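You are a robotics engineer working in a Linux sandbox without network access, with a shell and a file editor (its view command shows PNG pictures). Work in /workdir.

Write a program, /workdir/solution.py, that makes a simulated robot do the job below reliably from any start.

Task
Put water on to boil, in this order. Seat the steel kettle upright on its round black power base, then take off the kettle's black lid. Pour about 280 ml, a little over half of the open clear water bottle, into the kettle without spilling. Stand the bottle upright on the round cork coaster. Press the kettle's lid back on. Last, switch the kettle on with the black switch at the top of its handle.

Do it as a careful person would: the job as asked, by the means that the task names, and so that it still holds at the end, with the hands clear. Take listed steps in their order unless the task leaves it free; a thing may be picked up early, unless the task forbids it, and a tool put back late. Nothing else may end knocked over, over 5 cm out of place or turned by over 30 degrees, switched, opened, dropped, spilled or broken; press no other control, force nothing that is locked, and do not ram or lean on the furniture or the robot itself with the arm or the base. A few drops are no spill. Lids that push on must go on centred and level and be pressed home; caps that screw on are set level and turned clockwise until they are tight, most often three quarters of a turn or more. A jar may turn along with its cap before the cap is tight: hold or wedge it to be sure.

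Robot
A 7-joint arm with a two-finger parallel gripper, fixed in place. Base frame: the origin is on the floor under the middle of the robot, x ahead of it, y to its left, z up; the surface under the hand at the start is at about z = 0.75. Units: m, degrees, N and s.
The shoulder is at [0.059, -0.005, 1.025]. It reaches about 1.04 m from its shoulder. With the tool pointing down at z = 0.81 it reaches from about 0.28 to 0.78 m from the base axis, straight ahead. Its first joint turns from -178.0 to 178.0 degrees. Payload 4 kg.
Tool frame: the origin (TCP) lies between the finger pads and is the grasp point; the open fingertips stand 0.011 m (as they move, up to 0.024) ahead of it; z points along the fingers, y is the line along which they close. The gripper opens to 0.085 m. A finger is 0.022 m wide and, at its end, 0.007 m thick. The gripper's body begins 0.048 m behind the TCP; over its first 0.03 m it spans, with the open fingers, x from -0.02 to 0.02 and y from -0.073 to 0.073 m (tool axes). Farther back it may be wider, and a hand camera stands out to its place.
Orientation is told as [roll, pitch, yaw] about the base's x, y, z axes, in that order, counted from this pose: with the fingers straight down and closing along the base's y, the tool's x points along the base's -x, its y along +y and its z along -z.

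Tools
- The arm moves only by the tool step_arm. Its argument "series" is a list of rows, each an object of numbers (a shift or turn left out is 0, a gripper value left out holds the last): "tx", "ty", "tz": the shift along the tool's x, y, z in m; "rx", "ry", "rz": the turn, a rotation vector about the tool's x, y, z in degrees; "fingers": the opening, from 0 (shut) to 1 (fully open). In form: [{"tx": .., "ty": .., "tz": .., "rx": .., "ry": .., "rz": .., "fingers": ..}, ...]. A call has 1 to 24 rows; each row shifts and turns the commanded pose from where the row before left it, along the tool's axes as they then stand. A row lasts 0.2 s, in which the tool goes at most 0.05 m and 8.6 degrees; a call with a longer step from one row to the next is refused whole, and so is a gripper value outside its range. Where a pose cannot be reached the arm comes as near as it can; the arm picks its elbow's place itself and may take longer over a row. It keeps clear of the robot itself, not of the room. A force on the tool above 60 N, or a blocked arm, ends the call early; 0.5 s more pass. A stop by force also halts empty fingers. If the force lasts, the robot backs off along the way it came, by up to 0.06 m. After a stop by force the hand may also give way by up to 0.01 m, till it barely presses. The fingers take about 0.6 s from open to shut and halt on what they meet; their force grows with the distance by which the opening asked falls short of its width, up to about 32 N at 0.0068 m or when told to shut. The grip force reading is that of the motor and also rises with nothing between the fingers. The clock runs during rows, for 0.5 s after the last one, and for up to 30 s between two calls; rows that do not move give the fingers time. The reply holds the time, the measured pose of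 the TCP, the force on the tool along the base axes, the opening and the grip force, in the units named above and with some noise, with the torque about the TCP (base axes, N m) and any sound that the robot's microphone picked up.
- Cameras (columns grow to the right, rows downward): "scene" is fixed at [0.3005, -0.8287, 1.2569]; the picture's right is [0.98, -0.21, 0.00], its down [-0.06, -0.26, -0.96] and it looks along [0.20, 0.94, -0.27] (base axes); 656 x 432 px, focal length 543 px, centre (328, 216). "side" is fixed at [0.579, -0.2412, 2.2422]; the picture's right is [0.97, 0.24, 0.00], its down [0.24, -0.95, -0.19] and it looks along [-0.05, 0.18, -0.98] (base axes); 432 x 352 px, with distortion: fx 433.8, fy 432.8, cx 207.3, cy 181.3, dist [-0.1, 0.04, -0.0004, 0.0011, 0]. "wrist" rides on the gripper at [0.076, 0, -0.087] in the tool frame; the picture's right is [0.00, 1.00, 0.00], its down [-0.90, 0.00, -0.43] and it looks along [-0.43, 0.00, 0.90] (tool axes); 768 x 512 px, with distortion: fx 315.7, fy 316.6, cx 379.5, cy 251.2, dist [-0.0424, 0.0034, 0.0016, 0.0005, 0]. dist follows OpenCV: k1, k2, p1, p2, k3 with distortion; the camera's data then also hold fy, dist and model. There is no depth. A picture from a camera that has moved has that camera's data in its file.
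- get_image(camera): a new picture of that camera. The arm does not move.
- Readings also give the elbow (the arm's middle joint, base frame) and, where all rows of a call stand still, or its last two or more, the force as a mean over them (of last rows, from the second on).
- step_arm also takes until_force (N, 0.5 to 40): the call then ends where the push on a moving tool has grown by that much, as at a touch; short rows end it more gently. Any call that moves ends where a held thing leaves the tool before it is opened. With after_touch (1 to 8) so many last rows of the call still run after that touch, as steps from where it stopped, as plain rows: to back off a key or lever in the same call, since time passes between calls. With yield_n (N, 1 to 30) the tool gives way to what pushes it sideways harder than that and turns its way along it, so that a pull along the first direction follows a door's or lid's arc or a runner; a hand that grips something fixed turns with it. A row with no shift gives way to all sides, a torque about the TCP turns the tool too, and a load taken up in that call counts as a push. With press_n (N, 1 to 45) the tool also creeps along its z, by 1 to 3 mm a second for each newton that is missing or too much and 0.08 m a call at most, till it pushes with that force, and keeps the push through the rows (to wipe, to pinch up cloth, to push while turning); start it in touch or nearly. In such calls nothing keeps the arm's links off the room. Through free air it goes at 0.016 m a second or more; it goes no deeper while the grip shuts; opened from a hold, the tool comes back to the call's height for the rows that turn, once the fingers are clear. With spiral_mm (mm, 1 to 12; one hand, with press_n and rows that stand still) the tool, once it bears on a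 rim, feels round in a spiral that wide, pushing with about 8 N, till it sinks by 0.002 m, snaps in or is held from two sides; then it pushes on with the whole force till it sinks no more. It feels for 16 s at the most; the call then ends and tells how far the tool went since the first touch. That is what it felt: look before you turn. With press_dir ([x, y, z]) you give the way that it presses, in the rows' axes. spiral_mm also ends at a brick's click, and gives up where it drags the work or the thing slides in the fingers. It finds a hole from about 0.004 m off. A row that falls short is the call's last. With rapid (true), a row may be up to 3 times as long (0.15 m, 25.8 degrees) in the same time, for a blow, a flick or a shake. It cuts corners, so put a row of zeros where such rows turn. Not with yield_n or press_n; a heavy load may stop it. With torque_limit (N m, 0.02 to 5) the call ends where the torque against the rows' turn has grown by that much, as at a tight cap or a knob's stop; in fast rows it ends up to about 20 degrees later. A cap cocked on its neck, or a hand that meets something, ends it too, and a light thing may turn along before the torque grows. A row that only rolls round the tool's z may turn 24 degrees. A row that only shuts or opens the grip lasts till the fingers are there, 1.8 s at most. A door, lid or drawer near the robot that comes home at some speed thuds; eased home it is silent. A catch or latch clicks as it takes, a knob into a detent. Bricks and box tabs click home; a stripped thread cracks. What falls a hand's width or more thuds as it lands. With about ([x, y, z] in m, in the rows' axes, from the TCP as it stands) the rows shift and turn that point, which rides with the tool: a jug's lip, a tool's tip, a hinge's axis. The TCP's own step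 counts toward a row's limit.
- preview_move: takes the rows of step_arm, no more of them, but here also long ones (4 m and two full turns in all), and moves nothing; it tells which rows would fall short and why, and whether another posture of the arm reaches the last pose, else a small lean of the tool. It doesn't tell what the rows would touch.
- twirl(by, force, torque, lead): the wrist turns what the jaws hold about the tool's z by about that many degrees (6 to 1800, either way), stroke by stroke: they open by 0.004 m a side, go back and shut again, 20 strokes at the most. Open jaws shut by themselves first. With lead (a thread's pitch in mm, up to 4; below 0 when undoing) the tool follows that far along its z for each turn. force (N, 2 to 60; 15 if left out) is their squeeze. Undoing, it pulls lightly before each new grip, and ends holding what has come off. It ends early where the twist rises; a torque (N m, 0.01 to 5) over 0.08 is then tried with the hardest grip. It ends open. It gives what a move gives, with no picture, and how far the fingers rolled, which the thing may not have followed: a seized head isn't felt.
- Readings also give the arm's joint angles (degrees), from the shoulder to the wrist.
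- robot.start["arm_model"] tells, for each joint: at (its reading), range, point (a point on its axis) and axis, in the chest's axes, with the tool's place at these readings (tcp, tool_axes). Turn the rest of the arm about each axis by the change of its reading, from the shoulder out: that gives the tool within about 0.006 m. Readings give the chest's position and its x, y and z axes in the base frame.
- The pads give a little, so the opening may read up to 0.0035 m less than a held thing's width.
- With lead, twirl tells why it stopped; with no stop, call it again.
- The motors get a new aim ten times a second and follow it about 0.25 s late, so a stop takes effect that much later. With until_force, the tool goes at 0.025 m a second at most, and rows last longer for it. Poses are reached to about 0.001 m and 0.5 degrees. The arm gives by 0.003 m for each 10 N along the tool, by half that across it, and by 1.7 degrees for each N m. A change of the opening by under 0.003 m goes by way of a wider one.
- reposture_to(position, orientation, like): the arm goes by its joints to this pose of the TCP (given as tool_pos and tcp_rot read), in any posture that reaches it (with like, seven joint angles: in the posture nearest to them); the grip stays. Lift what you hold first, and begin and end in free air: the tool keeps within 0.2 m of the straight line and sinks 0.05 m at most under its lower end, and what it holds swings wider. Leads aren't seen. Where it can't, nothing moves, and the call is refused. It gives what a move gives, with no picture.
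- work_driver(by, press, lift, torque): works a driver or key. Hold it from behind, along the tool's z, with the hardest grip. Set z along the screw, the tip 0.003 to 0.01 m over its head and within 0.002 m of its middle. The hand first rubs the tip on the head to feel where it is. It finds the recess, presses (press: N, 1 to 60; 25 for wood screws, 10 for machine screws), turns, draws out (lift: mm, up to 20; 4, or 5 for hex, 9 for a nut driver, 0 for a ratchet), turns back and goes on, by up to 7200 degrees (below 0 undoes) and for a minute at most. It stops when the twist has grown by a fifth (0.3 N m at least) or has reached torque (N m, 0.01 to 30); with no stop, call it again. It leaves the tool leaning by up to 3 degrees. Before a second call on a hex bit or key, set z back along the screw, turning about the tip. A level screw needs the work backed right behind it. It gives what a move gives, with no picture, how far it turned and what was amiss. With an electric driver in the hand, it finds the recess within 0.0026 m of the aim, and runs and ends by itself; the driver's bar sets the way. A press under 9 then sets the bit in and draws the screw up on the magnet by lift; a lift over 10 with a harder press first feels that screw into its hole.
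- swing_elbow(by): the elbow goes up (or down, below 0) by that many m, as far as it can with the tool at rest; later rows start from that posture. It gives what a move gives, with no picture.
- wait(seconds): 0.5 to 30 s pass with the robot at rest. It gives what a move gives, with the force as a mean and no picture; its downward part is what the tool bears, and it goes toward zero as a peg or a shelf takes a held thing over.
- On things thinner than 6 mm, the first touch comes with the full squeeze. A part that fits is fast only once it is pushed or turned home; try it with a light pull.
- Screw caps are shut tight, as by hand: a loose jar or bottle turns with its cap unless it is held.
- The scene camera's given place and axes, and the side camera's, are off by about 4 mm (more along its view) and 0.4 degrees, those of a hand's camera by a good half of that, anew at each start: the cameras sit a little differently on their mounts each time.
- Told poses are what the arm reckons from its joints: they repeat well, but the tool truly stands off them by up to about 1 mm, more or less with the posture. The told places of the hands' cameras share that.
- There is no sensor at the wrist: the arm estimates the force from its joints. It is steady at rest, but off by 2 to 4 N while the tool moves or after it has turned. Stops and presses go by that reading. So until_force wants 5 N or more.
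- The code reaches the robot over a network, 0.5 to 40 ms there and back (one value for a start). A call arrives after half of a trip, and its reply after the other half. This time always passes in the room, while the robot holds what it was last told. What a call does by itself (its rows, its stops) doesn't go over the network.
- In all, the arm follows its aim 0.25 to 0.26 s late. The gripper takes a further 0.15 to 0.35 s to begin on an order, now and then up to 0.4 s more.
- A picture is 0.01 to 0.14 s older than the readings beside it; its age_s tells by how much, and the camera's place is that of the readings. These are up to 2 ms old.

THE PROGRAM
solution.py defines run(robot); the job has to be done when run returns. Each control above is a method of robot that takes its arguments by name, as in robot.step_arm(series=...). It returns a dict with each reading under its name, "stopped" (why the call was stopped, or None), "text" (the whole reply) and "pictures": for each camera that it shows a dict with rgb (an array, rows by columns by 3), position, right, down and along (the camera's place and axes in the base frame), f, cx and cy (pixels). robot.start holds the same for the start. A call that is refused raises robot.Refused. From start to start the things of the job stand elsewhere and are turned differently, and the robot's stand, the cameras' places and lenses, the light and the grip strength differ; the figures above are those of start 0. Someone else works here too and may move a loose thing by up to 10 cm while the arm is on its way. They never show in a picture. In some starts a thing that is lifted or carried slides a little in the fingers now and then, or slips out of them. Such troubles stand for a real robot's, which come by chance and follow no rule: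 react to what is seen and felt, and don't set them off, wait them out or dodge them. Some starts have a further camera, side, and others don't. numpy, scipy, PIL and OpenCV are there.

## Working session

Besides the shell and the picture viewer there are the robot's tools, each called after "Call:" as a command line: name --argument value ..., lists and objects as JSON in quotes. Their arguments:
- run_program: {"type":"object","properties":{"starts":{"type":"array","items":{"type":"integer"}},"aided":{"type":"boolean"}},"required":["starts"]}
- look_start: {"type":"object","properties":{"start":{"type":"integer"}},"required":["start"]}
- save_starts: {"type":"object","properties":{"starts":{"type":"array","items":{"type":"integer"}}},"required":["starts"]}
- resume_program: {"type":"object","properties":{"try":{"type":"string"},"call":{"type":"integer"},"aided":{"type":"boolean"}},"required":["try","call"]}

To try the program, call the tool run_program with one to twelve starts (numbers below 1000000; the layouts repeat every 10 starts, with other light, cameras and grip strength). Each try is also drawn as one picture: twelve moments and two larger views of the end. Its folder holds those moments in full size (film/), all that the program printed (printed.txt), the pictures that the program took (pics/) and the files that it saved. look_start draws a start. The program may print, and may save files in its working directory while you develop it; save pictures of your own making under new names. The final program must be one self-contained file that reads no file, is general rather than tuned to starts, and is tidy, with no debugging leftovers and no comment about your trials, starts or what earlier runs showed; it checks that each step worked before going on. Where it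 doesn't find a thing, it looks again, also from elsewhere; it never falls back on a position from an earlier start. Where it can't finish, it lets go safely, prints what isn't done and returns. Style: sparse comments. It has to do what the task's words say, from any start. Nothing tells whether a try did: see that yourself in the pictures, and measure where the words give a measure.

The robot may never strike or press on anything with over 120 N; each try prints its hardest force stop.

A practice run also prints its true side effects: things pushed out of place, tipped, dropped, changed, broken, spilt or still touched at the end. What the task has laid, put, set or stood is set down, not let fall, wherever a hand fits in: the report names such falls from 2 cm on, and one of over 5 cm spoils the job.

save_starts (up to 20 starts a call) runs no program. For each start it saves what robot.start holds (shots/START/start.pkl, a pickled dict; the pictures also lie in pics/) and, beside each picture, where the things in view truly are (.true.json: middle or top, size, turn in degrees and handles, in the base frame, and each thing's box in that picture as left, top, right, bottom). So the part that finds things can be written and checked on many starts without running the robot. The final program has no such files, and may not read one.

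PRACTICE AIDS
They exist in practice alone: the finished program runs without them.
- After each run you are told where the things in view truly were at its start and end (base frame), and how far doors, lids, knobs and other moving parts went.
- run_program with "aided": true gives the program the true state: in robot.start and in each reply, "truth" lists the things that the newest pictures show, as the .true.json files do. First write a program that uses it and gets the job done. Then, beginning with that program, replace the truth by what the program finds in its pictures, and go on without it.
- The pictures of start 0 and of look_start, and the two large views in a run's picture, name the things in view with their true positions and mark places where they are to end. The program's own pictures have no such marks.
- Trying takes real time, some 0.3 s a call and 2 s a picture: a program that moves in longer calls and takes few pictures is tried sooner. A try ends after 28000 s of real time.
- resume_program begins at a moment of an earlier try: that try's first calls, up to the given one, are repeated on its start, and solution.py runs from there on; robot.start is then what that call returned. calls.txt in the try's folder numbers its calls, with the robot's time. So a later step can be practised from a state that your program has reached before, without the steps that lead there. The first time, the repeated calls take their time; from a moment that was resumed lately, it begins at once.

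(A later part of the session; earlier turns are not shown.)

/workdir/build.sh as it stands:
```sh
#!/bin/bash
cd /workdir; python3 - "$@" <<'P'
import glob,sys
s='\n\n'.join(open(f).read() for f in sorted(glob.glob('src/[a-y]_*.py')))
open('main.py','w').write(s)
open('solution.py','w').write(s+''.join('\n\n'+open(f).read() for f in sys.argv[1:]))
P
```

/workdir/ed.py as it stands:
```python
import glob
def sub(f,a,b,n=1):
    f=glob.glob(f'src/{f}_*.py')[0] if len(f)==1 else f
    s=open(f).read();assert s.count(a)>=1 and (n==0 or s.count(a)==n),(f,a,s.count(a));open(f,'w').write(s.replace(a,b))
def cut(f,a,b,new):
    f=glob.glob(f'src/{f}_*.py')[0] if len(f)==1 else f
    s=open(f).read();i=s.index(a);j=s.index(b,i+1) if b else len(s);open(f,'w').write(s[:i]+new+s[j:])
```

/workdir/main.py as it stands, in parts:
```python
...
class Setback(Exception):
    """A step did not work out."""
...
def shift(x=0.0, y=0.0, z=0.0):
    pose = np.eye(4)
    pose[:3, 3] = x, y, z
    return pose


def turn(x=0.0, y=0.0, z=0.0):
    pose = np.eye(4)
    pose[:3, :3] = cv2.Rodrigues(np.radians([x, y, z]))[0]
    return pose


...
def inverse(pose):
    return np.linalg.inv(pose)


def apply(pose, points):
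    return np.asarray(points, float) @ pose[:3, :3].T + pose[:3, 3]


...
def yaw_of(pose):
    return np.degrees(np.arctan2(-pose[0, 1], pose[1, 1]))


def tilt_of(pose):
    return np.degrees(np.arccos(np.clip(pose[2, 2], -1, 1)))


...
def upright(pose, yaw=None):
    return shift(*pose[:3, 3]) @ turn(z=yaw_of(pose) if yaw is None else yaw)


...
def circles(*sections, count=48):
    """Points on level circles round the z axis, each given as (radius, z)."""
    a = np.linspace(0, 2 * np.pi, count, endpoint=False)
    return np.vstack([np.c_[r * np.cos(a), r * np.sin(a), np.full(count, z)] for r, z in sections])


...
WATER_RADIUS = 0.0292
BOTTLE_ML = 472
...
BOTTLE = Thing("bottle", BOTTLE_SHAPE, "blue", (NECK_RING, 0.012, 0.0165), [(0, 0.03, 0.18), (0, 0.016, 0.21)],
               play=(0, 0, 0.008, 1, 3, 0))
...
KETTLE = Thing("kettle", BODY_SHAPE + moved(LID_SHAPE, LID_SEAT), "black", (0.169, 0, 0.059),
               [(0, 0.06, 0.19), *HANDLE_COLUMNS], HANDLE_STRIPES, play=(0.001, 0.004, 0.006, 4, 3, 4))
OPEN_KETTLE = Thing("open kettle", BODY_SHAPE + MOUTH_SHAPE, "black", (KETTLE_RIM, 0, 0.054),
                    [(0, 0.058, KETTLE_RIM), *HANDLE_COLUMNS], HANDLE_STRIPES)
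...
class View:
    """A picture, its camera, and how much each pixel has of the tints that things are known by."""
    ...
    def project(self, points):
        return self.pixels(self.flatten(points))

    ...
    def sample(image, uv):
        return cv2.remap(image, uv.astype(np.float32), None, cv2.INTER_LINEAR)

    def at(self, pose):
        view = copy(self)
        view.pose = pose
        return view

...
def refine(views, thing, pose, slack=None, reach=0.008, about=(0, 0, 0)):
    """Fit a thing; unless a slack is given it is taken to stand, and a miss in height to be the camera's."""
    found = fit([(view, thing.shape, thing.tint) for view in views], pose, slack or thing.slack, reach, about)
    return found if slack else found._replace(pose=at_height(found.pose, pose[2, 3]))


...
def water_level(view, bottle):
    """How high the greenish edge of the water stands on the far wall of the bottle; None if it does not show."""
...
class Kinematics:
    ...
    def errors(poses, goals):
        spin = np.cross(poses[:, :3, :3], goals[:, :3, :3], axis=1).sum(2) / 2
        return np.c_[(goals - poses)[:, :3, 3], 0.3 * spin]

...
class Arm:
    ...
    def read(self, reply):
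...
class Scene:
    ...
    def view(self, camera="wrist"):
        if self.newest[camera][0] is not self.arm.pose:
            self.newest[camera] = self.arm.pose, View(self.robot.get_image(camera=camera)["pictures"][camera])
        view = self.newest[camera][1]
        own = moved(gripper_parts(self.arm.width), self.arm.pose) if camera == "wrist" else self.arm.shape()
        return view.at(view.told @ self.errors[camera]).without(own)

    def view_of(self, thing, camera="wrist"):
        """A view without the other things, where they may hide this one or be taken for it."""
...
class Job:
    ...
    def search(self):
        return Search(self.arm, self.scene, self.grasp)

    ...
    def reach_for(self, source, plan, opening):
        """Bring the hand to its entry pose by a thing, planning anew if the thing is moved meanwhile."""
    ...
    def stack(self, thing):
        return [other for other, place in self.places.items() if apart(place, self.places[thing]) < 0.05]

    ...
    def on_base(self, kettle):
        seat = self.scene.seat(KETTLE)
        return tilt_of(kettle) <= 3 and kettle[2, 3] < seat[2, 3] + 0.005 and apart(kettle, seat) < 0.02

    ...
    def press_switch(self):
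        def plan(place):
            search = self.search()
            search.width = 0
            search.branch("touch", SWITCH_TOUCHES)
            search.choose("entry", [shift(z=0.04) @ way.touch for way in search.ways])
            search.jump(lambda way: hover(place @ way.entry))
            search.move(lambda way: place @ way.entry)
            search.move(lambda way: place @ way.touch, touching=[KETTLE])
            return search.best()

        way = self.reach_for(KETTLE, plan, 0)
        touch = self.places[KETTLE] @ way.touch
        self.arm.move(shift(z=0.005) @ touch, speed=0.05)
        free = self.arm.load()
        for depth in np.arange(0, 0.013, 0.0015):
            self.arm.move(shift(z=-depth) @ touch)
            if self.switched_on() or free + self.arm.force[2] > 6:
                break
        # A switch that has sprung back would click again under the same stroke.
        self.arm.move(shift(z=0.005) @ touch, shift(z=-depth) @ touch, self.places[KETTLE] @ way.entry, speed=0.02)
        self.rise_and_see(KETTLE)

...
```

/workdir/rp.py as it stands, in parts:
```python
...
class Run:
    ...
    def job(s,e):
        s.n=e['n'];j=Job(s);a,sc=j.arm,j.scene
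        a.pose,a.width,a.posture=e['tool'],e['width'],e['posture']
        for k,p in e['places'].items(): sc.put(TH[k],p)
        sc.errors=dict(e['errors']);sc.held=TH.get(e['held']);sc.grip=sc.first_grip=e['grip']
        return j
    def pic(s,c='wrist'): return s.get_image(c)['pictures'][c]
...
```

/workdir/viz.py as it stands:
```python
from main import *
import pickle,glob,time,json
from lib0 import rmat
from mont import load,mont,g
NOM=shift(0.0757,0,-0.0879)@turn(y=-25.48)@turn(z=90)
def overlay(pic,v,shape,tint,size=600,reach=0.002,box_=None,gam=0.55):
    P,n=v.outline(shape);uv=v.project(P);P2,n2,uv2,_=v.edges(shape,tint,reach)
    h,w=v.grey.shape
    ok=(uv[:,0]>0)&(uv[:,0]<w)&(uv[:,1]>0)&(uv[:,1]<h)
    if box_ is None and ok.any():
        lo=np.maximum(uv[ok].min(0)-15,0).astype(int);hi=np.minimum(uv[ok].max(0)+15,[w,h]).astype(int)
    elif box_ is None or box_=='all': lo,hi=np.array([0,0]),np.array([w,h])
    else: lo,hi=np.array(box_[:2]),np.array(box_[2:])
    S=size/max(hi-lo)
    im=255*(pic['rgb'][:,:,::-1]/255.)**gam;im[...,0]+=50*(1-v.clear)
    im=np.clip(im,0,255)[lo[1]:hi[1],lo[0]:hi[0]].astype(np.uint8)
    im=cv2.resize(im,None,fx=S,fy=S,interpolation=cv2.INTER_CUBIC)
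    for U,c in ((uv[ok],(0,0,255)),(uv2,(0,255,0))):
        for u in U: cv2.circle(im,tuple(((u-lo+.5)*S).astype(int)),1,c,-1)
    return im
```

Call:
run_program --starts '[160,162,163,165,167]' --aided true

```text
start 160: the program ran to its end; ended at 485 s after 345 calls; force stops 0; side effects: none; picture: runs/057_start160/film.png
truly, at the start (base frame, m): steel kettle middle [0.661, 0.225, 0.839], turned 20.0 degrees; kettle base top [0.557, 0.003, 0.763], turned -155.0 degrees; water bottle middle [0.695, -0.211, 0.854], turned -24.0 degrees; coaster top [0.39, -0.017, 0.756], turned 99.0 degrees; kettle switch middle [0.723, 0.248, 0.93], turned to 0.0 degrees (shut 0.0, open 14.0); kettle lid middle [0.637, 0.217, 0.912], turned 20.0 degrees
truly, at the end (base frame, m): steel kettle middle [0.578, 0.02, 0.852], turned 39.0 degrees; water bottle middle [0.39, -0.012, 0.86], turned -87.0 degrees; coaster top [0.39, -0.017, 0.756], turned 99.0 degrees; kettle switch middle [0.629, 0.061, 0.939], turned to 14.0 degrees (shut 0.0, open 14.0); kettle lid middle [0.558, 0.004, 0.925], turned 40.0 degrees; kettle base middle [0.557, 0.003, 0.761], turned -77.0 degrees; kettle cord middle [0.775, -0.093, 0.771]; coaster middle [0.39, -0.017, 0.753], turned 99.0 degrees; bottle cap middle [0.59, -0.21, 0.757], turned -90.0 degrees; white curtain middle [0.949, 0.086, 1.351], its own corners [[0.934, 0.437, 0.752], [1.019, -0.299, 0.751], [0.971, -0.212, 1.964], [0.929, 0.399, 1.965]], 5% lying open
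truly, parts that move: kettle switch turns from 0 (shut) to 14 (open) degrees: 0 at the start, 0 to 14 on the way, 14 at the end
FOOL kettle 0.069
FOOL base 0.035
FOOL kettle 0.093
FOOL bottle 0.071
About 294 ml are poured.
FOOL coaster 0.084
FOOL lid 0.083
FOOL open kettle 0.099
FOOL kettle 0.084
FOOL kettle 0.056
Setback: the kettle is not seated.
END t 485.2 calls 345 switch 14.0

start 162: the program ran to its end; ended at 441 s after 335 calls; force stops 0; side effects: none; picture: runs/057_start162/film.png
truly, at the start (base frame, m): steel kettle middle [0.472, 0.077, 0.839], turned 51.0 degrees; kettle base top [0.654, 0.001, 0.763], turned 81.0 degrees; water bottle middle [0.73, -0.296, 0.854], turned 161.0 degrees; coaster top [0.296, -0.026, 0.756], turned -11.0 degrees; kettle switch middle [0.513, 0.129, 0.93], turned to 0.0 degrees (shut 0.0, open 14.0); mug middle [0.515, -0.4, 0.797], turned -125.0 degrees; kettle lid middle [0.456, 0.058, 0.912], turned 51.0 degrees
truly, at the end (base frame, m): steel kettle middle [0.667, 0.026, 0.852], turned 61.0 degrees; water bottle middle [0.292, -0.023, 0.86], turned 95.0 degrees; coaster top [0.296, -0.026, 0.756], turned -11.0 degrees; kettle switch middle [0.7, 0.084, 0.939], turned to 14.0 degrees (shut 0.0, open 14.0); kettle lid middle [0.655, 0.005, 0.925], turned 61.0 degrees; kettle cord middle [0.779, -0.034, 0.776]; kettle base middle [0.654, 0.0, 0.761], turned 157.0 degrees; white curtain middle [0.949, 0.036, 1.351], its own corners [[0.934, 0.387, 0.752], [1.019, -0.349, 0.751], [0.971, -0.263, 1.964], [0.929, 0.349, 1.965]], 5% lying open; white tray middle [0.676, 0.379, 0.758], turned -88.0 degrees; face cloth middle [0.674, 0.392, 0.764], its own corners [[0.539, 0.346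, 0.773], [0.541, 0.437, 0.773], [0.803, 0.436, 0.77], [0.8, 0.344, 0.767]], 36% lying open
truly, parts that move: kettle switch turns from 0 (shut) to 14 (open) degrees: 0 at the start, 0 to 14 on the way, 14 at the end
FOOL kettle 0.069
FOOL base 0.09
FOOL kettle 0.034
FOOL bottle 0.055
About 298 ml are poured.
FOOL coaster 0.035
FOOL lid 0.072
FOOL open kettle 0.075
FOOL kettle 0.081
FOOL kettle 0.074
Setback: the kettle is not seated.
END t 441.1 calls 335 switch 14.0

start 163: the program ran to its end; ended at 418 s after 308 calls; force stops 0; side effects: none; picture: runs/057_start163/film.png
truly, at the start (base frame, m): steel kettle middle [0.56, 0.127, 0.839], turned 90.0 degrees; kettle base top [0.714, 0.091, 0.763], turned 166.0 degrees; water bottle middle [0.645, -0.14, 0.854], turned -72.0 degrees; coaster top [0.442, -0.242, 0.756], turned -70.0 degrees; kettle switch middle [0.56, 0.194, 0.93], turned to 0.0 degrees (shut 0.0, open 14.0)
truly, at the end (base frame, m): steel kettle middle [0.688, 0.089, 0.852], turned -180.0 degrees; water bottle middle [0.442, -0.232, 0.86], turned 176.0 degrees; coaster top [0.442, -0.242, 0.756], turned -70.0 degrees; kettle switch middle [0.622, 0.088, 0.939], turned to 14.0 degrees (shut 0.0, open 14.0); kettle lid middle [0.713, 0.089, 0.925], turned 179.0 degrees; kettle base middle [0.714, 0.091, 0.761], turned -117.0 degrees; kettle cord middle [0.841, -0.086, 0.769]; white tray middle [0.726, 0.379, 0.758], turned -87.0 degrees; face cloth middle [0.724, 0.393, 0.764], its own corners [[0.589, 0.346, 0.773], [0.591, 0.437, 0.773], [0.853, 0.436, 0.77], [0.85, 0.344, 0.767]], 36% lying open
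truly, parts that move: kettle switch turns from 0 (shut) to 14 (open) degrees: 0 at the start, 0 to 14 on the way, 14 at the end; cutlery drawer slides from 0 (shut) to 310 (open) mm: 0 at the start, 0 to 0 on the way, 0 at the end; sundries drawer slides from 0 (shut) to 310 (open) mm: 0 at the start, 0 to 0 on the way, 0 at the end
FOOL kettle 0.069
FOOL base 0.09
FOOL kettle 0.034
FOOL bottle 0.055
About 327 ml are poured.
FOOL coaster 0.035
   !! water bottle moved [ 0.443 -0.236  0.861] -> [ 0.442 -0.232  0.86 ] tilt 0 yaw 176.0
FOOL lid 0.084
FOOL open kettle 0.068
Setback: no safe way within reach was found.
FOOL kettle 0.083
END t 418.0 calls 308 switch 14.0

start 165: the program ran to its end; ended at 450 s after 337 calls; force stops 0; side effects: none; picture: runs/057_start165/film.png
truly, at the start (base frame, m): steel kettle middle [0.545, 0.243, 0.839], turned 151.0 degrees; kettle base top [0.805, -0.001, 0.763], turned 5.0 degrees; water bottle middle [0.771, -0.349, 0.854], turned 27.0 degrees; coaster top [0.389, -0.191, 0.756], turned -153.0 degrees; kettle switch middle [0.487, 0.275, 0.93], turned to 0.0 degrees (shut 0.0, open 14.0); coaster middle [0.389, -0.191, 0.753], turned -153.0 degrees
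truly, at the end (base frame, m): steel kettle middle [0.781, 0.0, 0.852], turned 169.0 degrees; water bottle middle [0.387, -0.191, 0.86], turned -41.0 degrees; coaster top [0.389, -0.191, 0.756], turned -153.0 degrees; kettle switch middle [0.716, 0.012, 0.939], turned to 14.0 degrees (shut 0.0, open 14.0); kettle lid middle [0.806, -0.005, 0.925], turned 169.0 degrees; kettle base middle [0.806, -0.001, 0.761], turned 82.0 degrees; kettle cord middle [0.94, 0.017, 0.76]; bottle cap middle [0.64, -0.21, 0.757], turned -90.0 degrees; white curtain middle [0.999, 0.086, 1.351], its own corners [[0.984, 0.437, 0.752], [1.069, -0.299, 0.751], [1.021, -0.213, 1.964], [0.979, 0.399, 1.965]], 5% lying open; socket lead middle [1.025, -0.177, 0.865]
truly, parts that move: kettle switch turns from 0 (shut) to 14 (open) degrees: 0 at the start, 0 to 14 on the way, 14 at the end
FOOL kettle 0.069
FOOL base 0.09
FOOL kettle 0.034
FOOL bottle 0.055
About 262 ml are poured.
FOOL coaster 0.035
FOOL lid 0.084
FOOL open kettle 0.083
FOOL kettle 0.099
FOOL kettle 0.08
Setback: the kettle is not seated.
END t 449.5 calls 337 switch 14.0

start 167: the program ran to its end; ended at 456 s after 344 calls; force stops 0; side effects: none; picture: runs/057_start167/film.png
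truly, at the start (base frame, m): steel kettle middle [0.47, 0.264, 0.839], turned 40.0 degrees; kettle base top [0.744, 0.02, 0.763], turned 99.0 degrees; water bottle middle [0.664, -0.299, 0.854], turned -86.0 degrees; coaster top [0.313, -0.086, 0.756], turned -166.0 degrees; kettle switch middle [0.521, 0.307, 0.93], turned to 0.0 degrees (shut 0.0, open 14.0); kettle lid middle [0.451, 0.248, 0.912], turned 40.0 degrees
truly, at the end (base frame, m): steel kettle middle [0.715, 0.014, 0.852], turned -160.0 degrees; water bottle middle [0.313, -0.082, 0.86], turned -110.0 degrees; coaster top [0.313, -0.086, 0.756], turned -166.0 degrees; kettle switch middle [0.653, -0.009, 0.939], turned to 14.0 degrees (shut 0.0, open 14.0); kettle lid middle [0.739, 0.022, 0.925], turned -160.0 degrees; kettle base middle [0.744, 0.02, 0.761], turned 176.0 degrees; bottle cap middle [0.59, -0.16, 0.757], turned -90.0 degrees; kettle cord middle [0.834, -0.011, 0.76]; mug middle [0.515, -0.3, 0.797], turned -125.0 degrees; white curtain middle [0.949, 0.136, 1.351], its own corners [[0.934, 0.487, 0.752], [1.019, -0.249, 0.751], [0.971, -0.163, 1.964], [0.929, 0.449, 1.965]], 5% lying open
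truly, parts that move: kettle switch turns from 0 (shut) to 14 (open) degrees: 0 at the start, 0 to 14 on the way, 14 at the end; sundries drawer slides from 0 (shut) to 310 (open) mm: 0 at the start, 0 to 0 on the way, 0 at the end
FOOL kettle 0.069
FOOL base 0.09
FOOL kettle 0.034
FOOL bottle 0.055
About 309 ml are poured.
FOOL coaster 0.035
FOOL lid 0.093
FOOL open kettle 0.071
FOOL kettle 0.083
FOOL kettle 0.074
Setback: the kettle is not seated.
END t 456.2 calls 344 switch 14.0
```

```bash
cd /workdir && python3 - <<'P'
from ed import *
sub('g','''        way = self.reach_for(KETTLE, plan, 0)
''','''        way = self.reach_for(KETTLE, plan, 0)
        if not self.on_base(self.places[KETTLE]):
            raise Setback("the kettle has been moved")
''')
P
cat > t43.py <<'P'
import glob,re,sys
for d in sorted(sum((glob.glob(f'runs/{a}*') for a in sys.argv[1:]),[])):
    try: L=open(d+'/log.txt').read()
    except: continue
    if '== stand_bottle' not in L: continue
    P=L[L.index('== pour'):L.index('== stand_bottle')]
    g=[re.search(r'slid (\[.*?\]) rot (\[.*?\]) tilt (\S+) ERR (\[.*?\]) truetilt (\d+)',l) for l in P.splitlines() if 'grip bottle' in l]
    g=[m for m in g if m]
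    if not g: continue
    m=max(g,key=lambda m:float(m[3]));aim=re.findall(r"'aim': \(.*?, (-?\d+)\)",P)[-1]
    w=re.findall(r'w(0\.05\d+/\d+)',P)[-1]
    print(d[5:8],d[-3:],re.findall(r'About (\d+)',P),aim,w,re.sub(r'\s+',' ',' '.join(m.groups())))
P
python3 t43.py 028 029 057; grep -l "POUR\|ml" t*.py | tr '\n' ' '
```

```text
028 120 ['247', '280'] 90 0.0538/24 [-2.5 -1.1 5. ] [ 0.2 0.3 -0. ] 88.4 [-3.2 1.6 1. ] 88
028 127 ['297'] -90 0.0552/20 [-5.5 -1.6 1.7] [ 1.2 -1.6 0.3] 88.1 [-0. -1.1 -2.6] 89
028 131 ['272'] -90 0.0561/15 [-2.1 -0.6 2.2] [ 1.3 0.3 -0. ] 87.0 [ 1.8 -0.6 -0.8] 88
028 132 ['284'] -90 0.0577/19 [-2.6 1. 2.5] [ 0.4 -0.6 0. ] 87.8 [ 0.5 -4.3 1.5] 88
028 134 ['293'] -90 0.0562/12 [-5.2 0.1 2.5] [ 0.3 -1. 0. ] 87.6 [-0.9 -4.6 -0.5] 88
028 135 [] -90 0.0542/20 [-0.3 -0.1 5. ] [ 1. 1.4 -0.2] 88.4 [ 1.4 -2.9 0.6] 89
028 136 ['282'] -90 0.0575/20 [-1.8 0.1 2.6] [ 0.6 0.2 -0.1] 87.6 [ 3. -2.8 1. ] 88
028 138 ['282'] 90 0.0559/14 [-2.3 -0.2 3.8] [-0.9 1.1 0. ] 87.8 [ 0.5 3.1 -0.4] 89
028 139 ['279'] -90 0.0556/15 [-1.4 -0.3 5.3] [ 0.8 -0.5 0. ] 87.2 [ 3.2 -0.9 0.7] 88
029 120 ['272'] 90 0.0550/26 [-2.4 -0.4 4.1] [0. 0.6 0. ] 88.2 [-3.5 1.9 0.5] 88
029 127 ['276'] -90 0.0552/21 [-4.2 -1.5 5.3] [ 2.7 0.9 -0.6] 86.3 [-2.5 -3.1 -2.5] 88
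029 133 ['272'] -90 0.0581/18 [-2.7 0.5 3.7] [ 0.6 0.5 -0. ] 87.4 [ 2.4 -3.2 0.9] 88
029 139 ['280'] -90 0.0571/23 [-1.2 -0.6 1.4] [ 1.1 0.3 -0. ] 87.7 [ 3.8 -0.6 0.6] 89
029 141 ['283'] -90 0.0560/16 [-2.2 0. 3.7] [ 0.6 -0.1 0. ] 88.3 [ 2.1 -3.5 -0.3] 89
029 142 ['274'] -90 0.0553/25 [-2.6 1.1 4.2] [ 0.8 0.1 -0. ] 87.9 [-2.7 -3.3 1.4] 88
029 144 ['284'] -90 0.0567/29 [-3. 0.6 3.6] [0.7 1.2 0.1] 87.9 [-3.4 -2.4 0.5] 89
029 145 ['270'] -90 0.0541/19 [-4.3 -0.2 3.2] [-0.2 -0.3 0.1] 86.9 [ 3.4 -0.3 -0.1] 87
029 146 ['260'] -90 0.0542/20 [-2.2 0.9 2.3] [ 0.9 0.6 -0. ] 87.0 [ 2. -2.6 1.4] 87
029 148 ['297'] 90 0.0547/25 [-2.6 -0.1 3.9] [-1.3 0.4 0. ] 88.2 [ 1.5 2.1 -1.7] 89
057 160 ['294'] -90 0.0551/26 [-4.7 0.3 6. ] [1.1 0.4 0.3] 88.0 [-1. -5.5 0.2] 89
057 162 ['298'] -90 0.0555/19 [-4.6 -0.8 3.6] [ 1.3 -1.5 0.2] 87.3 [-0.4 -4.2 -1.4] 88
057 163 ['327'] -90 0.0573/24 [-3.9 -1.4 2.2] [ 1.7 -1.2 -0.4] 87.2 [ 5.8 0.5 -2. ] 89
057 165 ['262'] -90 0.0568/24 [-1.6 0.7 2.4] [ 0.8 0.6 -0. ] 87.2 [-0.5 -2.7 1.3] 88
057 167 ['309'] -90 0.0539/21 [-4.3 -0.1 4.9] [ 1. -0.3 -0.3] 87.9 [-2. -5.5 -1. ] 89
```

```bash
cd /workdir && cat > t44.py <<'P'
from rp import *
for d in sorted(sum((glob.glob(f'runs/{a}*') for a in sys.argv[1:]),[])):
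    L=open(d+'/log.txt').read()
    if '== close_kettle' not in L: continue
    r=Run(d[5:]);n0=int(re.findall(r'#(\d+)',L[:L.index('== stand_bottle')])[-1])
    es=[e for e in r.log if e['n']>n0 and e['thing']=='bottle' and e['kind']=='observe'][:2]
    out=[]
    for e in es:
        j=r.job(e);v=j.scene.view();p=e['true']['bottle'].copy();p[2,3]=.756
        p=refine([v],BOTTLE,p).pose if 0 else p
        dd=p[:3,3]-v.pose[:3,3];p=upright(p,np.degrees(np.arctan2(dd[1],dd[0])))
        lv=water_level(v,p);out.append(lv and round(BOTTLE_ML-1e6*np.pi*WATER_RADIUS**2*lv))
    P=L[L.index('== pour'):L.index('== stand_bottle')]
    print(d[5:],re.findall(r'About (\d+)',P),out,max(map(int,re.findall(r'truetilt (\d+)',P))))
P
python3 t44.py 028 029 057
```

```text
028_start120 ['247', '280'] [None, None] 88
028_start127 ['297'] [None, None] 89
028_start131 ['272'] [None, None] 88
028_start132 ['284'] [351, None] 88
028_start134 ['293'] [None, None] 88
028_start135 [] [None, None] 89
028_start136 ['282'] [None, None] 88
028_start138 ['282'] [None, None] 89
028_start139 ['279'] [None, None] 88
029_start120 ['272'] [None, None] 88
029_start127 ['276'] [None, None] 88
029_start133 ['272'] [None, None] 88
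029_start139 ['280'] [354, None] 89
029_start141 ['283'] [None, None] 89
029_start142 ['274'] [None, None] 88
029_start144 ['284'] [None, None] 89
029_start145 ['270'] [None, None] 87
029_start146 ['260'] [None, None] 87
029_start148 ['297'] [None, None] 89
057_start160 ['294'] [None, None] 89
057_start162 ['298'] [None, None] 88
057_start163 ['327'] [None, None] 89
057_start165 ['262'] [None, None] 88
057_start167 ['309'] [None, None] 89
```

```bash
cd /workdir && cat > t44.py <<'P'
from rp import *
for d in sorted(sum((glob.glob(f'runs/{a}*') for a in sys.argv[1:]),[])):
    L=open(d+'/log.txt').read()
    if '== close_kettle' not in L: continue
    r=Run(d[5:]);es=[e for e in r.log if e['thing']=='bottle' and e['kind']=='grip']
    k=max(i for i,e in enumerate(es) if tilt_of(e['tool']@inverse(e['grip']))>80)
    out=[];out2=[]
    for e in es[k+1:]:
        nx=r.log[[id(x) for x in r.log].index(id(e))+1]
        j=r.job(e);v=j.scene.view();est=e['tool']@inverse(nx['grip'] if nx['grip'] is not None else e['grip'])
        m=re.search(r'#%d get_image wrist\n grip bottle .*ERR \[(.*?)\] truetilt (\d+)'%(e['n']+1),L)
        if not m: continue
        c=apply(est,(0,0,.1045))-np.array(m[1].split(),float)/1000
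        p=shift(*c)@turn(z=yaw_of(est))@shift(z=-.1045)
        for o,q in ((out,p),(out2,est)):
            lv=water_level(v,q);o.append(lv and round(BOTTLE_ML-1e6*np.pi*WATER_RADIUS**2*lv) or 0)
    P=L[L.index('== pour'):L.index('== stand_bottle')]
    print(d[5:8],d[-3:],'true',*out,'| est',*out2,'| tilt',max(map(int,re.findall(r'truetilt (\d+)',P))))
P
python3 t44.py 028 029 057
```

```text
028 120 true 282 283 0 0 | est 280 286 0 0 | tilt 88
028 127 true 310 303 302 0 | est 297 301 301 0 | tilt 89
028 131 true 266 268 0 0 | est 272 271 0 0 | tilt 88
028 132 true 272 272 0 354 | est 284 286 291 0 | tilt 88
028 134 true 283 282 278 353 | est 293 290 290 0 | tilt 88
028 135 true 0 280 0 0 0 0 0 | est 0 293 0 0 0 0 0 | tilt 89
028 136 true 275 279 0 289 | est 282 298 299 295 | tilt 88
028 138 true 286 286 286 0 | est 282 284 283 0 | tilt 89
028 139 true 270 272 0 0 | est 279 278 279 0 | tilt 88
029 120 true 0 0 0 0 | est 272 272 0 0 | tilt 88
029 127 true 284 283 0 0 | est 276 286 0 0 | tilt 88
029 133 true 272 267 0 346 | est 272 268 0 346 | tilt 88
029 139 true 266 270 0 0 | est 280 325 331 0 | tilt 89
029 141 true 286 291 0 0 | est 283 293 0 0 | tilt 89
029 142 true 272 270 0 0 | est 274 267 0 0 | tilt 88
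029 144 true 278 280 0 345 | est 284 279 0 347 | tilt 89
029 145 true 0 251 0 0 0 0 0 | est 0 267 270 270 270 268 271 | tilt 87
029 146 true 263 264 0 347 | est 260 264 0 350 | tilt 87
029 148 true 297 299 293 358 | est 297 299 298 358 | tilt 89
057 160 true 278 280 279 0 0 | est 294 295 297 295 0 | tilt 89
057 162 true 289 283 289 0 0 | est 298 294 294 294 0 | tilt 88
057 163 true 298 306 309 306 0 | est 327 334 333 338 0 | tilt 89
057 165 true 271 270 270 0 0 | est 262 267 266 0 0 | tilt 88
057 167 true 299 291 301 0 0 | est 309 305 309 0 0 | tilt 89
```

```bash
cd /workdir && cat viz.py | head -30; cat > t45.py <<'P'
from rp import *
r=Run('057_start162');es=[e for e in r.log if e['thing']=='bottle']
k=max(i for i,e in enumerate(es) if e['kind']=='grip' and tilt_of(e['tool']@inverse(e['grip']))>80)
ims=[]
def crop(p,pose,size,levels):
    v=View(p);v=v.at(v.told@sc.errors[cam]);im=np.clip(np.asarray(p['rgb'],float)/np.percentile(p['rgb'],97)*255,0,255).astype(np.uint8)
    c=v.project(apply(pose,(0,0,.11)));x0,y0=(c-size).astype(int).clip(0);S=int(480/(2*size[1]))
    im=cv2.resize(im[y0:y0+2*size[1],x0:x0+2*size[0]],None,fx=S,fy=S,interpolation=cv2.INTER_CUBIC)
    for z in levels:
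        for u in v.project(apply(pose,circles((.0292,z),count=16))): cv2.circle(im,tuple(((u+.5-(x0,y0))*S).astype(int)),1,(255,0,0),-1)
    return cv2.resize(im,(int(480*size[0]/size[1]),480))
j=r.job(es[k]);sc=j.scene
cam='scene';ims.append(crop(r.start['pictures']['scene'],es[0]['true']['bottle'],np.array([45,110]),[.176]))
cam='wrist'
e=[e for e in es if e['kind']=='grip'][1];r.job(e);ims.append(crop(r.pic(),e['tool']@inverse(e['grip']),np.array([150,240]),[.176]))
e=[e for e in r.log if e['thing']=='open kettle' and e['n']>es[k]['n']][0];r.job(e);ims.append(crop(r.pic(),e['true']['open kettle'],np.array([80,80]),[]))
cv2.imwrite('v/a.png',np.hstack(ims)[...,::-1])
P
python3 t45.py
```

```text
from main import *
import pickle,glob,time,json
from lib0 import rmat
from mont import load,mont,g
NOM=shift(0.0757,0,-0.0879)@turn(y=-25.48)@turn(z=90)
def overlay(pic,v,shape,tint,size=600,reach=0.002,box_=None,gam=0.55):
    P,n=v.outline(shape);uv=v.project(P);P2,n2,uv2,_=v.edges(shape,tint,reach)
    h,w=v.grey.shape
    ok=(uv[:,0]>0)&(uv[:,0]<w)&(uv[:,1]>0)&(uv[:,1]<h)
    if box_ is None and ok.any():
        lo=np.maximum(uv[ok].min(0)-15,0).astype(int);hi=np.minimum(uv[ok].max(0)+15,[w,h]).astype(int)
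    elif box_ is None or box_=='all': lo,hi=np.array([0,0]),np.array([w,h])
    else: lo,hi=np.array(box_[:2]),np.array(box_[2:])
    S=size/max(hi-lo)
    im=255*(pic['rgb'][:,:,::-1]/255.)**gam;im[...,0]+=50*(1-v.clear)
    im=np.clip(im,0,255)[lo[1]:hi[1],lo[0]:hi[0]].astype(np.uint8)
    im=cv2.resize(im,None,fx=S,fy=S,interpolation=cv2.INTER_CUBIC)
    for U,c in ((uv[ok],(0,0,255)),(uv2,(0,255,0))):
        for u in U: cv2.circle(im,tuple(((u-lo+.5)*S).astype(int)),1,c,-1)
    return im
```

View /workdir/v/a.png

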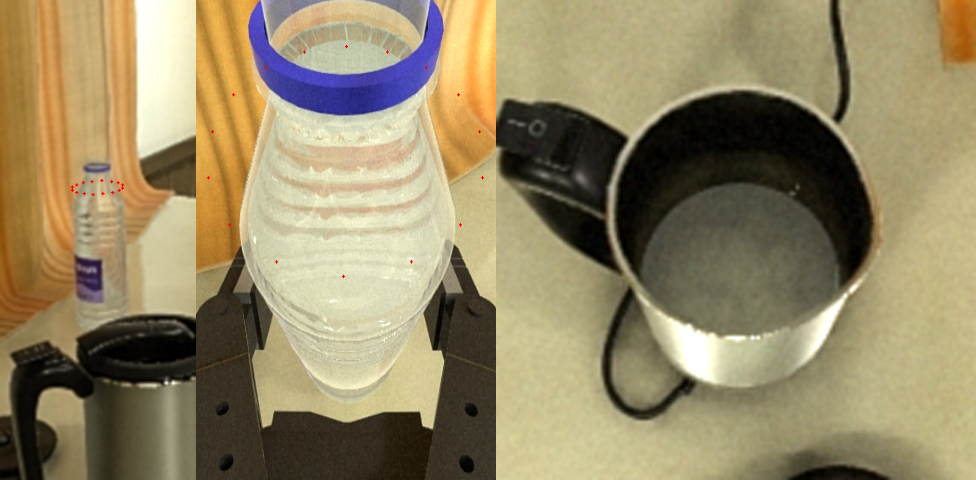

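```bash
cd /workdir && cat > t46.py <<'P'
from rp import *
from scipy.optimize import least_squares
def pts(v,K):
    m=np.zeros_like(v.clear);cv2.fillConvexPoly(m,cv2.convexHull(v.project(apply(K,circles((.047,.165)))).astype(np.int32)),1);m*=v.clear
    zs=np.arange(.0,.09,.0004);A=np.linspace(0,6.283,90,endpoint=False)
    P=np.stack([np.c_[.051*np.cos(A),.051*np.sin(A),0*A+z] for z in zs],1);uv=v.project(apply(K,P))
    G=ndimage.gaussian_filter1d(v.sample(v.grey,uv),3,axis=1,order=1);C=ndimage.minimum_filter1d(v.sample(m,uv),25,axis=1)>.99
    G=-G*C;k=G.argmax(1);ok=(G.max(1)>.45*G.max())&(k>5)&(k<len(zs)-5)
    ok&=C[np.arange(90),np.clip(k-3,0,len(zs)-1)]&C[np.arange(90),np.clip(k+3,0,len(zs)-1)]
    return P[np.arange(90),k][ok],apply(inverse(K),v.pose[:3,3])
for d in sorted(sum((glob.glob(f'runs/{a}*') for a in sys.argv[1:]),[])):
    L=open(d+'/log.txt').read()
    if '== close_kettle' not in L: continue
    r=Run(d[5:]);n0=int(re.findall(r'#(\d+)',L[:L.index('== stand_bottle')])[-1]);D=[]
    for e in {e['n']:e for e in r.log if e['n']>n0 and 'open kettle' in e['places']}.values():
        j=r.job(e);K=e['true']['open kettle'];K=upright(K);j.scene.places[OPEN_KETTLE]=K
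        v=j.scene.view_of(OPEN_KETTLE);P,c=pts(v,K)
        if len(P)>14 and np.std(P[:,2])<.006: D.append((P,c))
    if not D: print(d,'none');continue
    def res(x,R=None): return np.concatenate([np.linalg.norm((c+(P-c)*((x[0]-c[2])/(P[:,2]-c[2]))[:,None])[:,:2],axis=1)-(R or x[1]) for P,c in D])*1000
    s=least_squares(res,[.04,.05],loss='soft_l1');s2=least_squares(res,[.04],loss='soft_l1',args=(.051,))
    print(d[5:8],d[-3:],re.findall(r'About (\d+)',L),len(D),(s.x*1000).round(1),(s2.x*1000).round(1),[round(np.median(P[:,2])*1000) for P,c in D])
P
python3 t46.py 028 029 057
```

```text
028 120 ['247', '280'] 5 [54.4 53. ] [57.5] [65, 65, 57, 57, 57]
028 127 ['297'] 7 [52.5 52.4] [55.2] [55, 55, 55, 55, 54, 54, 56]
028 131 ['272'] 5 [52.1 54.7] [57.9] [57, 57, 59, 58, 58]
028 132 ['284'] 2 [51.3 54.6] [61.9] [62, 62]
028 134 ['293'] 4 [50.2 53.3] [55.1] [57, 57, 54, 54]
028 135 [] 5 [58.4 52.2] [60.4] [61, 61, 60, 59, 59]
028 136 ['282'] 4 [51.4 56.4] [62.8] [65, 65, 62, 62]
028 138 ['282'] 5 [50.9 54.6] [56.6] [56, 56, 56, 57, 57]
028 139 ['279'] 5 [47.3 58.7] [60.6] [64, 64, 58, 58, 58]
029 120 ['272'] 4 [53.2 52.9] [58.8] [64, 64, 57, 57]
029 127 ['276'] 5 [45.4 55.1] [52.9] [53, 53, 52, 53, 53]
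029 133 ['272'] 5 [48.7 56.2] [59.2] [61, 61, 58, 58, 58]
029 139 ['280'] 60 [53.3 53.7] [57.7] [58, 58, 57, 58, 57, 58, 57, 59, 57, 58, 57, 57, 57, 59, 57, 58, 57, 58, 57, 58, 58, 58, 57, 58, 57, 58, 57, 58, 56, 58, 59, 59, 57, 58, 56, 58, 57, 59, 57, 58, 58, 58, 57, 58, 56, 58, 57, 58, 57, 58, 57, 57, 56, 58, 57, 58, 57, 58, 57, 58]
029 141 ['283'] 5 [60.2 48.8] [56.9] [59, 59, 56, 55, 55]
029 142 ['274'] 3 [52.3 54.2] [59.6] [62, 62, 57]
029 144 ['284'] 9 [58.6 50.9] [58.4] [58, 58, 61, 57, 57, 57, 59, 58, 58]
029 145 ['270'] 5 [43.8 57.2] [53.5] [53, 53, 53, 55, 55]
029 146 ['260'] 5 [50.3 54.1] [56.1] [58, 58, 56, 56, 56]
029 148 ['297'] 5 [53.  53.9] [57.7] [58, 58, 58, 58, 58]
057 160 ['294'] 7 [53.5 54.4] [67.4] [76, 76, 61, 69, 69, 67, 67]
057 162 ['298'] 3 [50.5 54. ] [57.3] [59, 59, 55]
057 163 ['327'] 11 [51.4 58.8] [65.6] [68, 68, 61, 64, 63, 68, 68, 68, 65, 63, 63]
057 165 ['262'] 8 [49.1 54.9] [55.7] [54, 54, 55, 57, 56, 56, 56, 56]
057 167 ['309'] 8 [52.8 54.7] [60.8] [60, 60, 60, 60, 64, 64, 63, 63]
```

```bash
cd /workdir && sed -e "s/e\['n'\]>n0 and/e['n']<n0-14 and/" -e "s/,\[round(np.median.*for P,c in D\])/)/" t46.py > t47.py && python3 t47.py 029 | tr '\n' ';'; cat > t48.py <<'P'
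from rp import *
r=Run('029_start144');L=open(r.d+'/log.txt').read();n0=int(re.findall(r'#(\d+)',L[:L.index('== pour')])[-1]);ims=[]
es=[e for e in r.log if e['thing']=='open kettle']
for e in (es[0],[e for e in es if e['n']>n0+35][0]):
    j=r.job(e);v=j.scene.view();p=r.pic();K=e['true']['open kettle'];im=(255*(np.asarray(p['rgb'])/255)**.45).astype(np.uint8)
    c=v.project(apply(K,(0,0,.11)));x0,y0=(c-80).astype(int);S=3;im=cv2.resize(im[y0:y0+160,x0:x0+160],None,fx=S,fy=S,interpolation=cv2.INTER_CUBIC)
    for z,col in ((.02,(255,0,0)),(.052,(0,255,0))):
        for u in v.project(apply(K,circles((.0535,z),count=24))): cv2.circle(im,tuple(((u+.5-(x0,y0))*S).astype(int)),1,col,-1)
    ims.append(im)
cv2.imwrite('v/a.png',np.hstack(ims)[...,::-1])
P
python3 t48.py
```

```text
runs/029_start120 none;runs/029_start127 none;runs/029_start133 none;029 139 ['280'] 3 [44.6 44.7] [32.6];runs/029_start141 none;029 142 ['274'] 1 [21.8 52.2] [24.];runs/029_start144 none;runs/029_start145 none;runs/029_start146 none;runs/029_start148 none;
```

View /workdir/v/a.png

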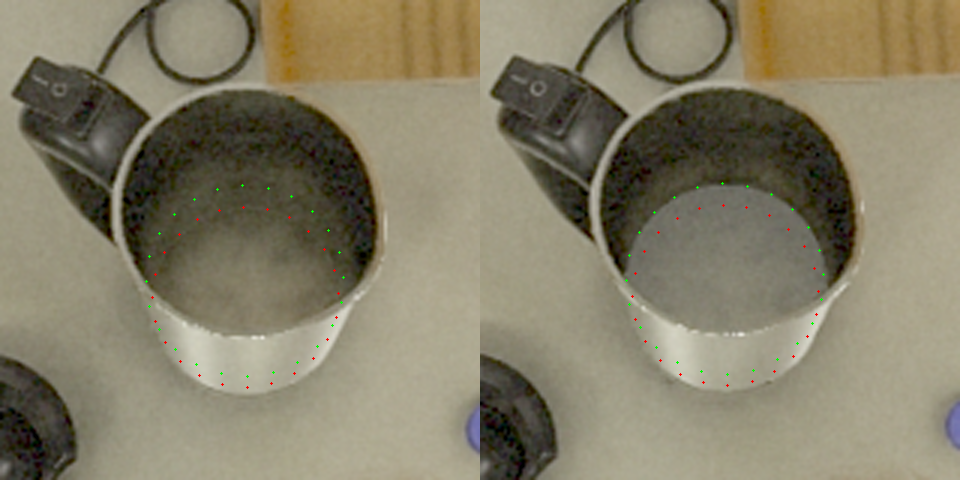

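```bash
cd /workdir && cp -r src src_bak8 && ./build.sh dbg.py && awk 'length>120{print FILENAME": "FNR}' main.py; python3 - <<'P'
import re,collections
s=open('main.py').read();c=collections.Counter(re.findall(r'[A-Za-z_]\w*',s))
names=set(re.findall(r'def (\w+)',s))|set(re.findall(r'^([A-Z_]+) =',s,re.M))|set(re.findall(r'self\.(\w+)',s))
print([n for n in names if c[n]<2],len(s.splitlines()))
P
```

```text
[] 1678
```

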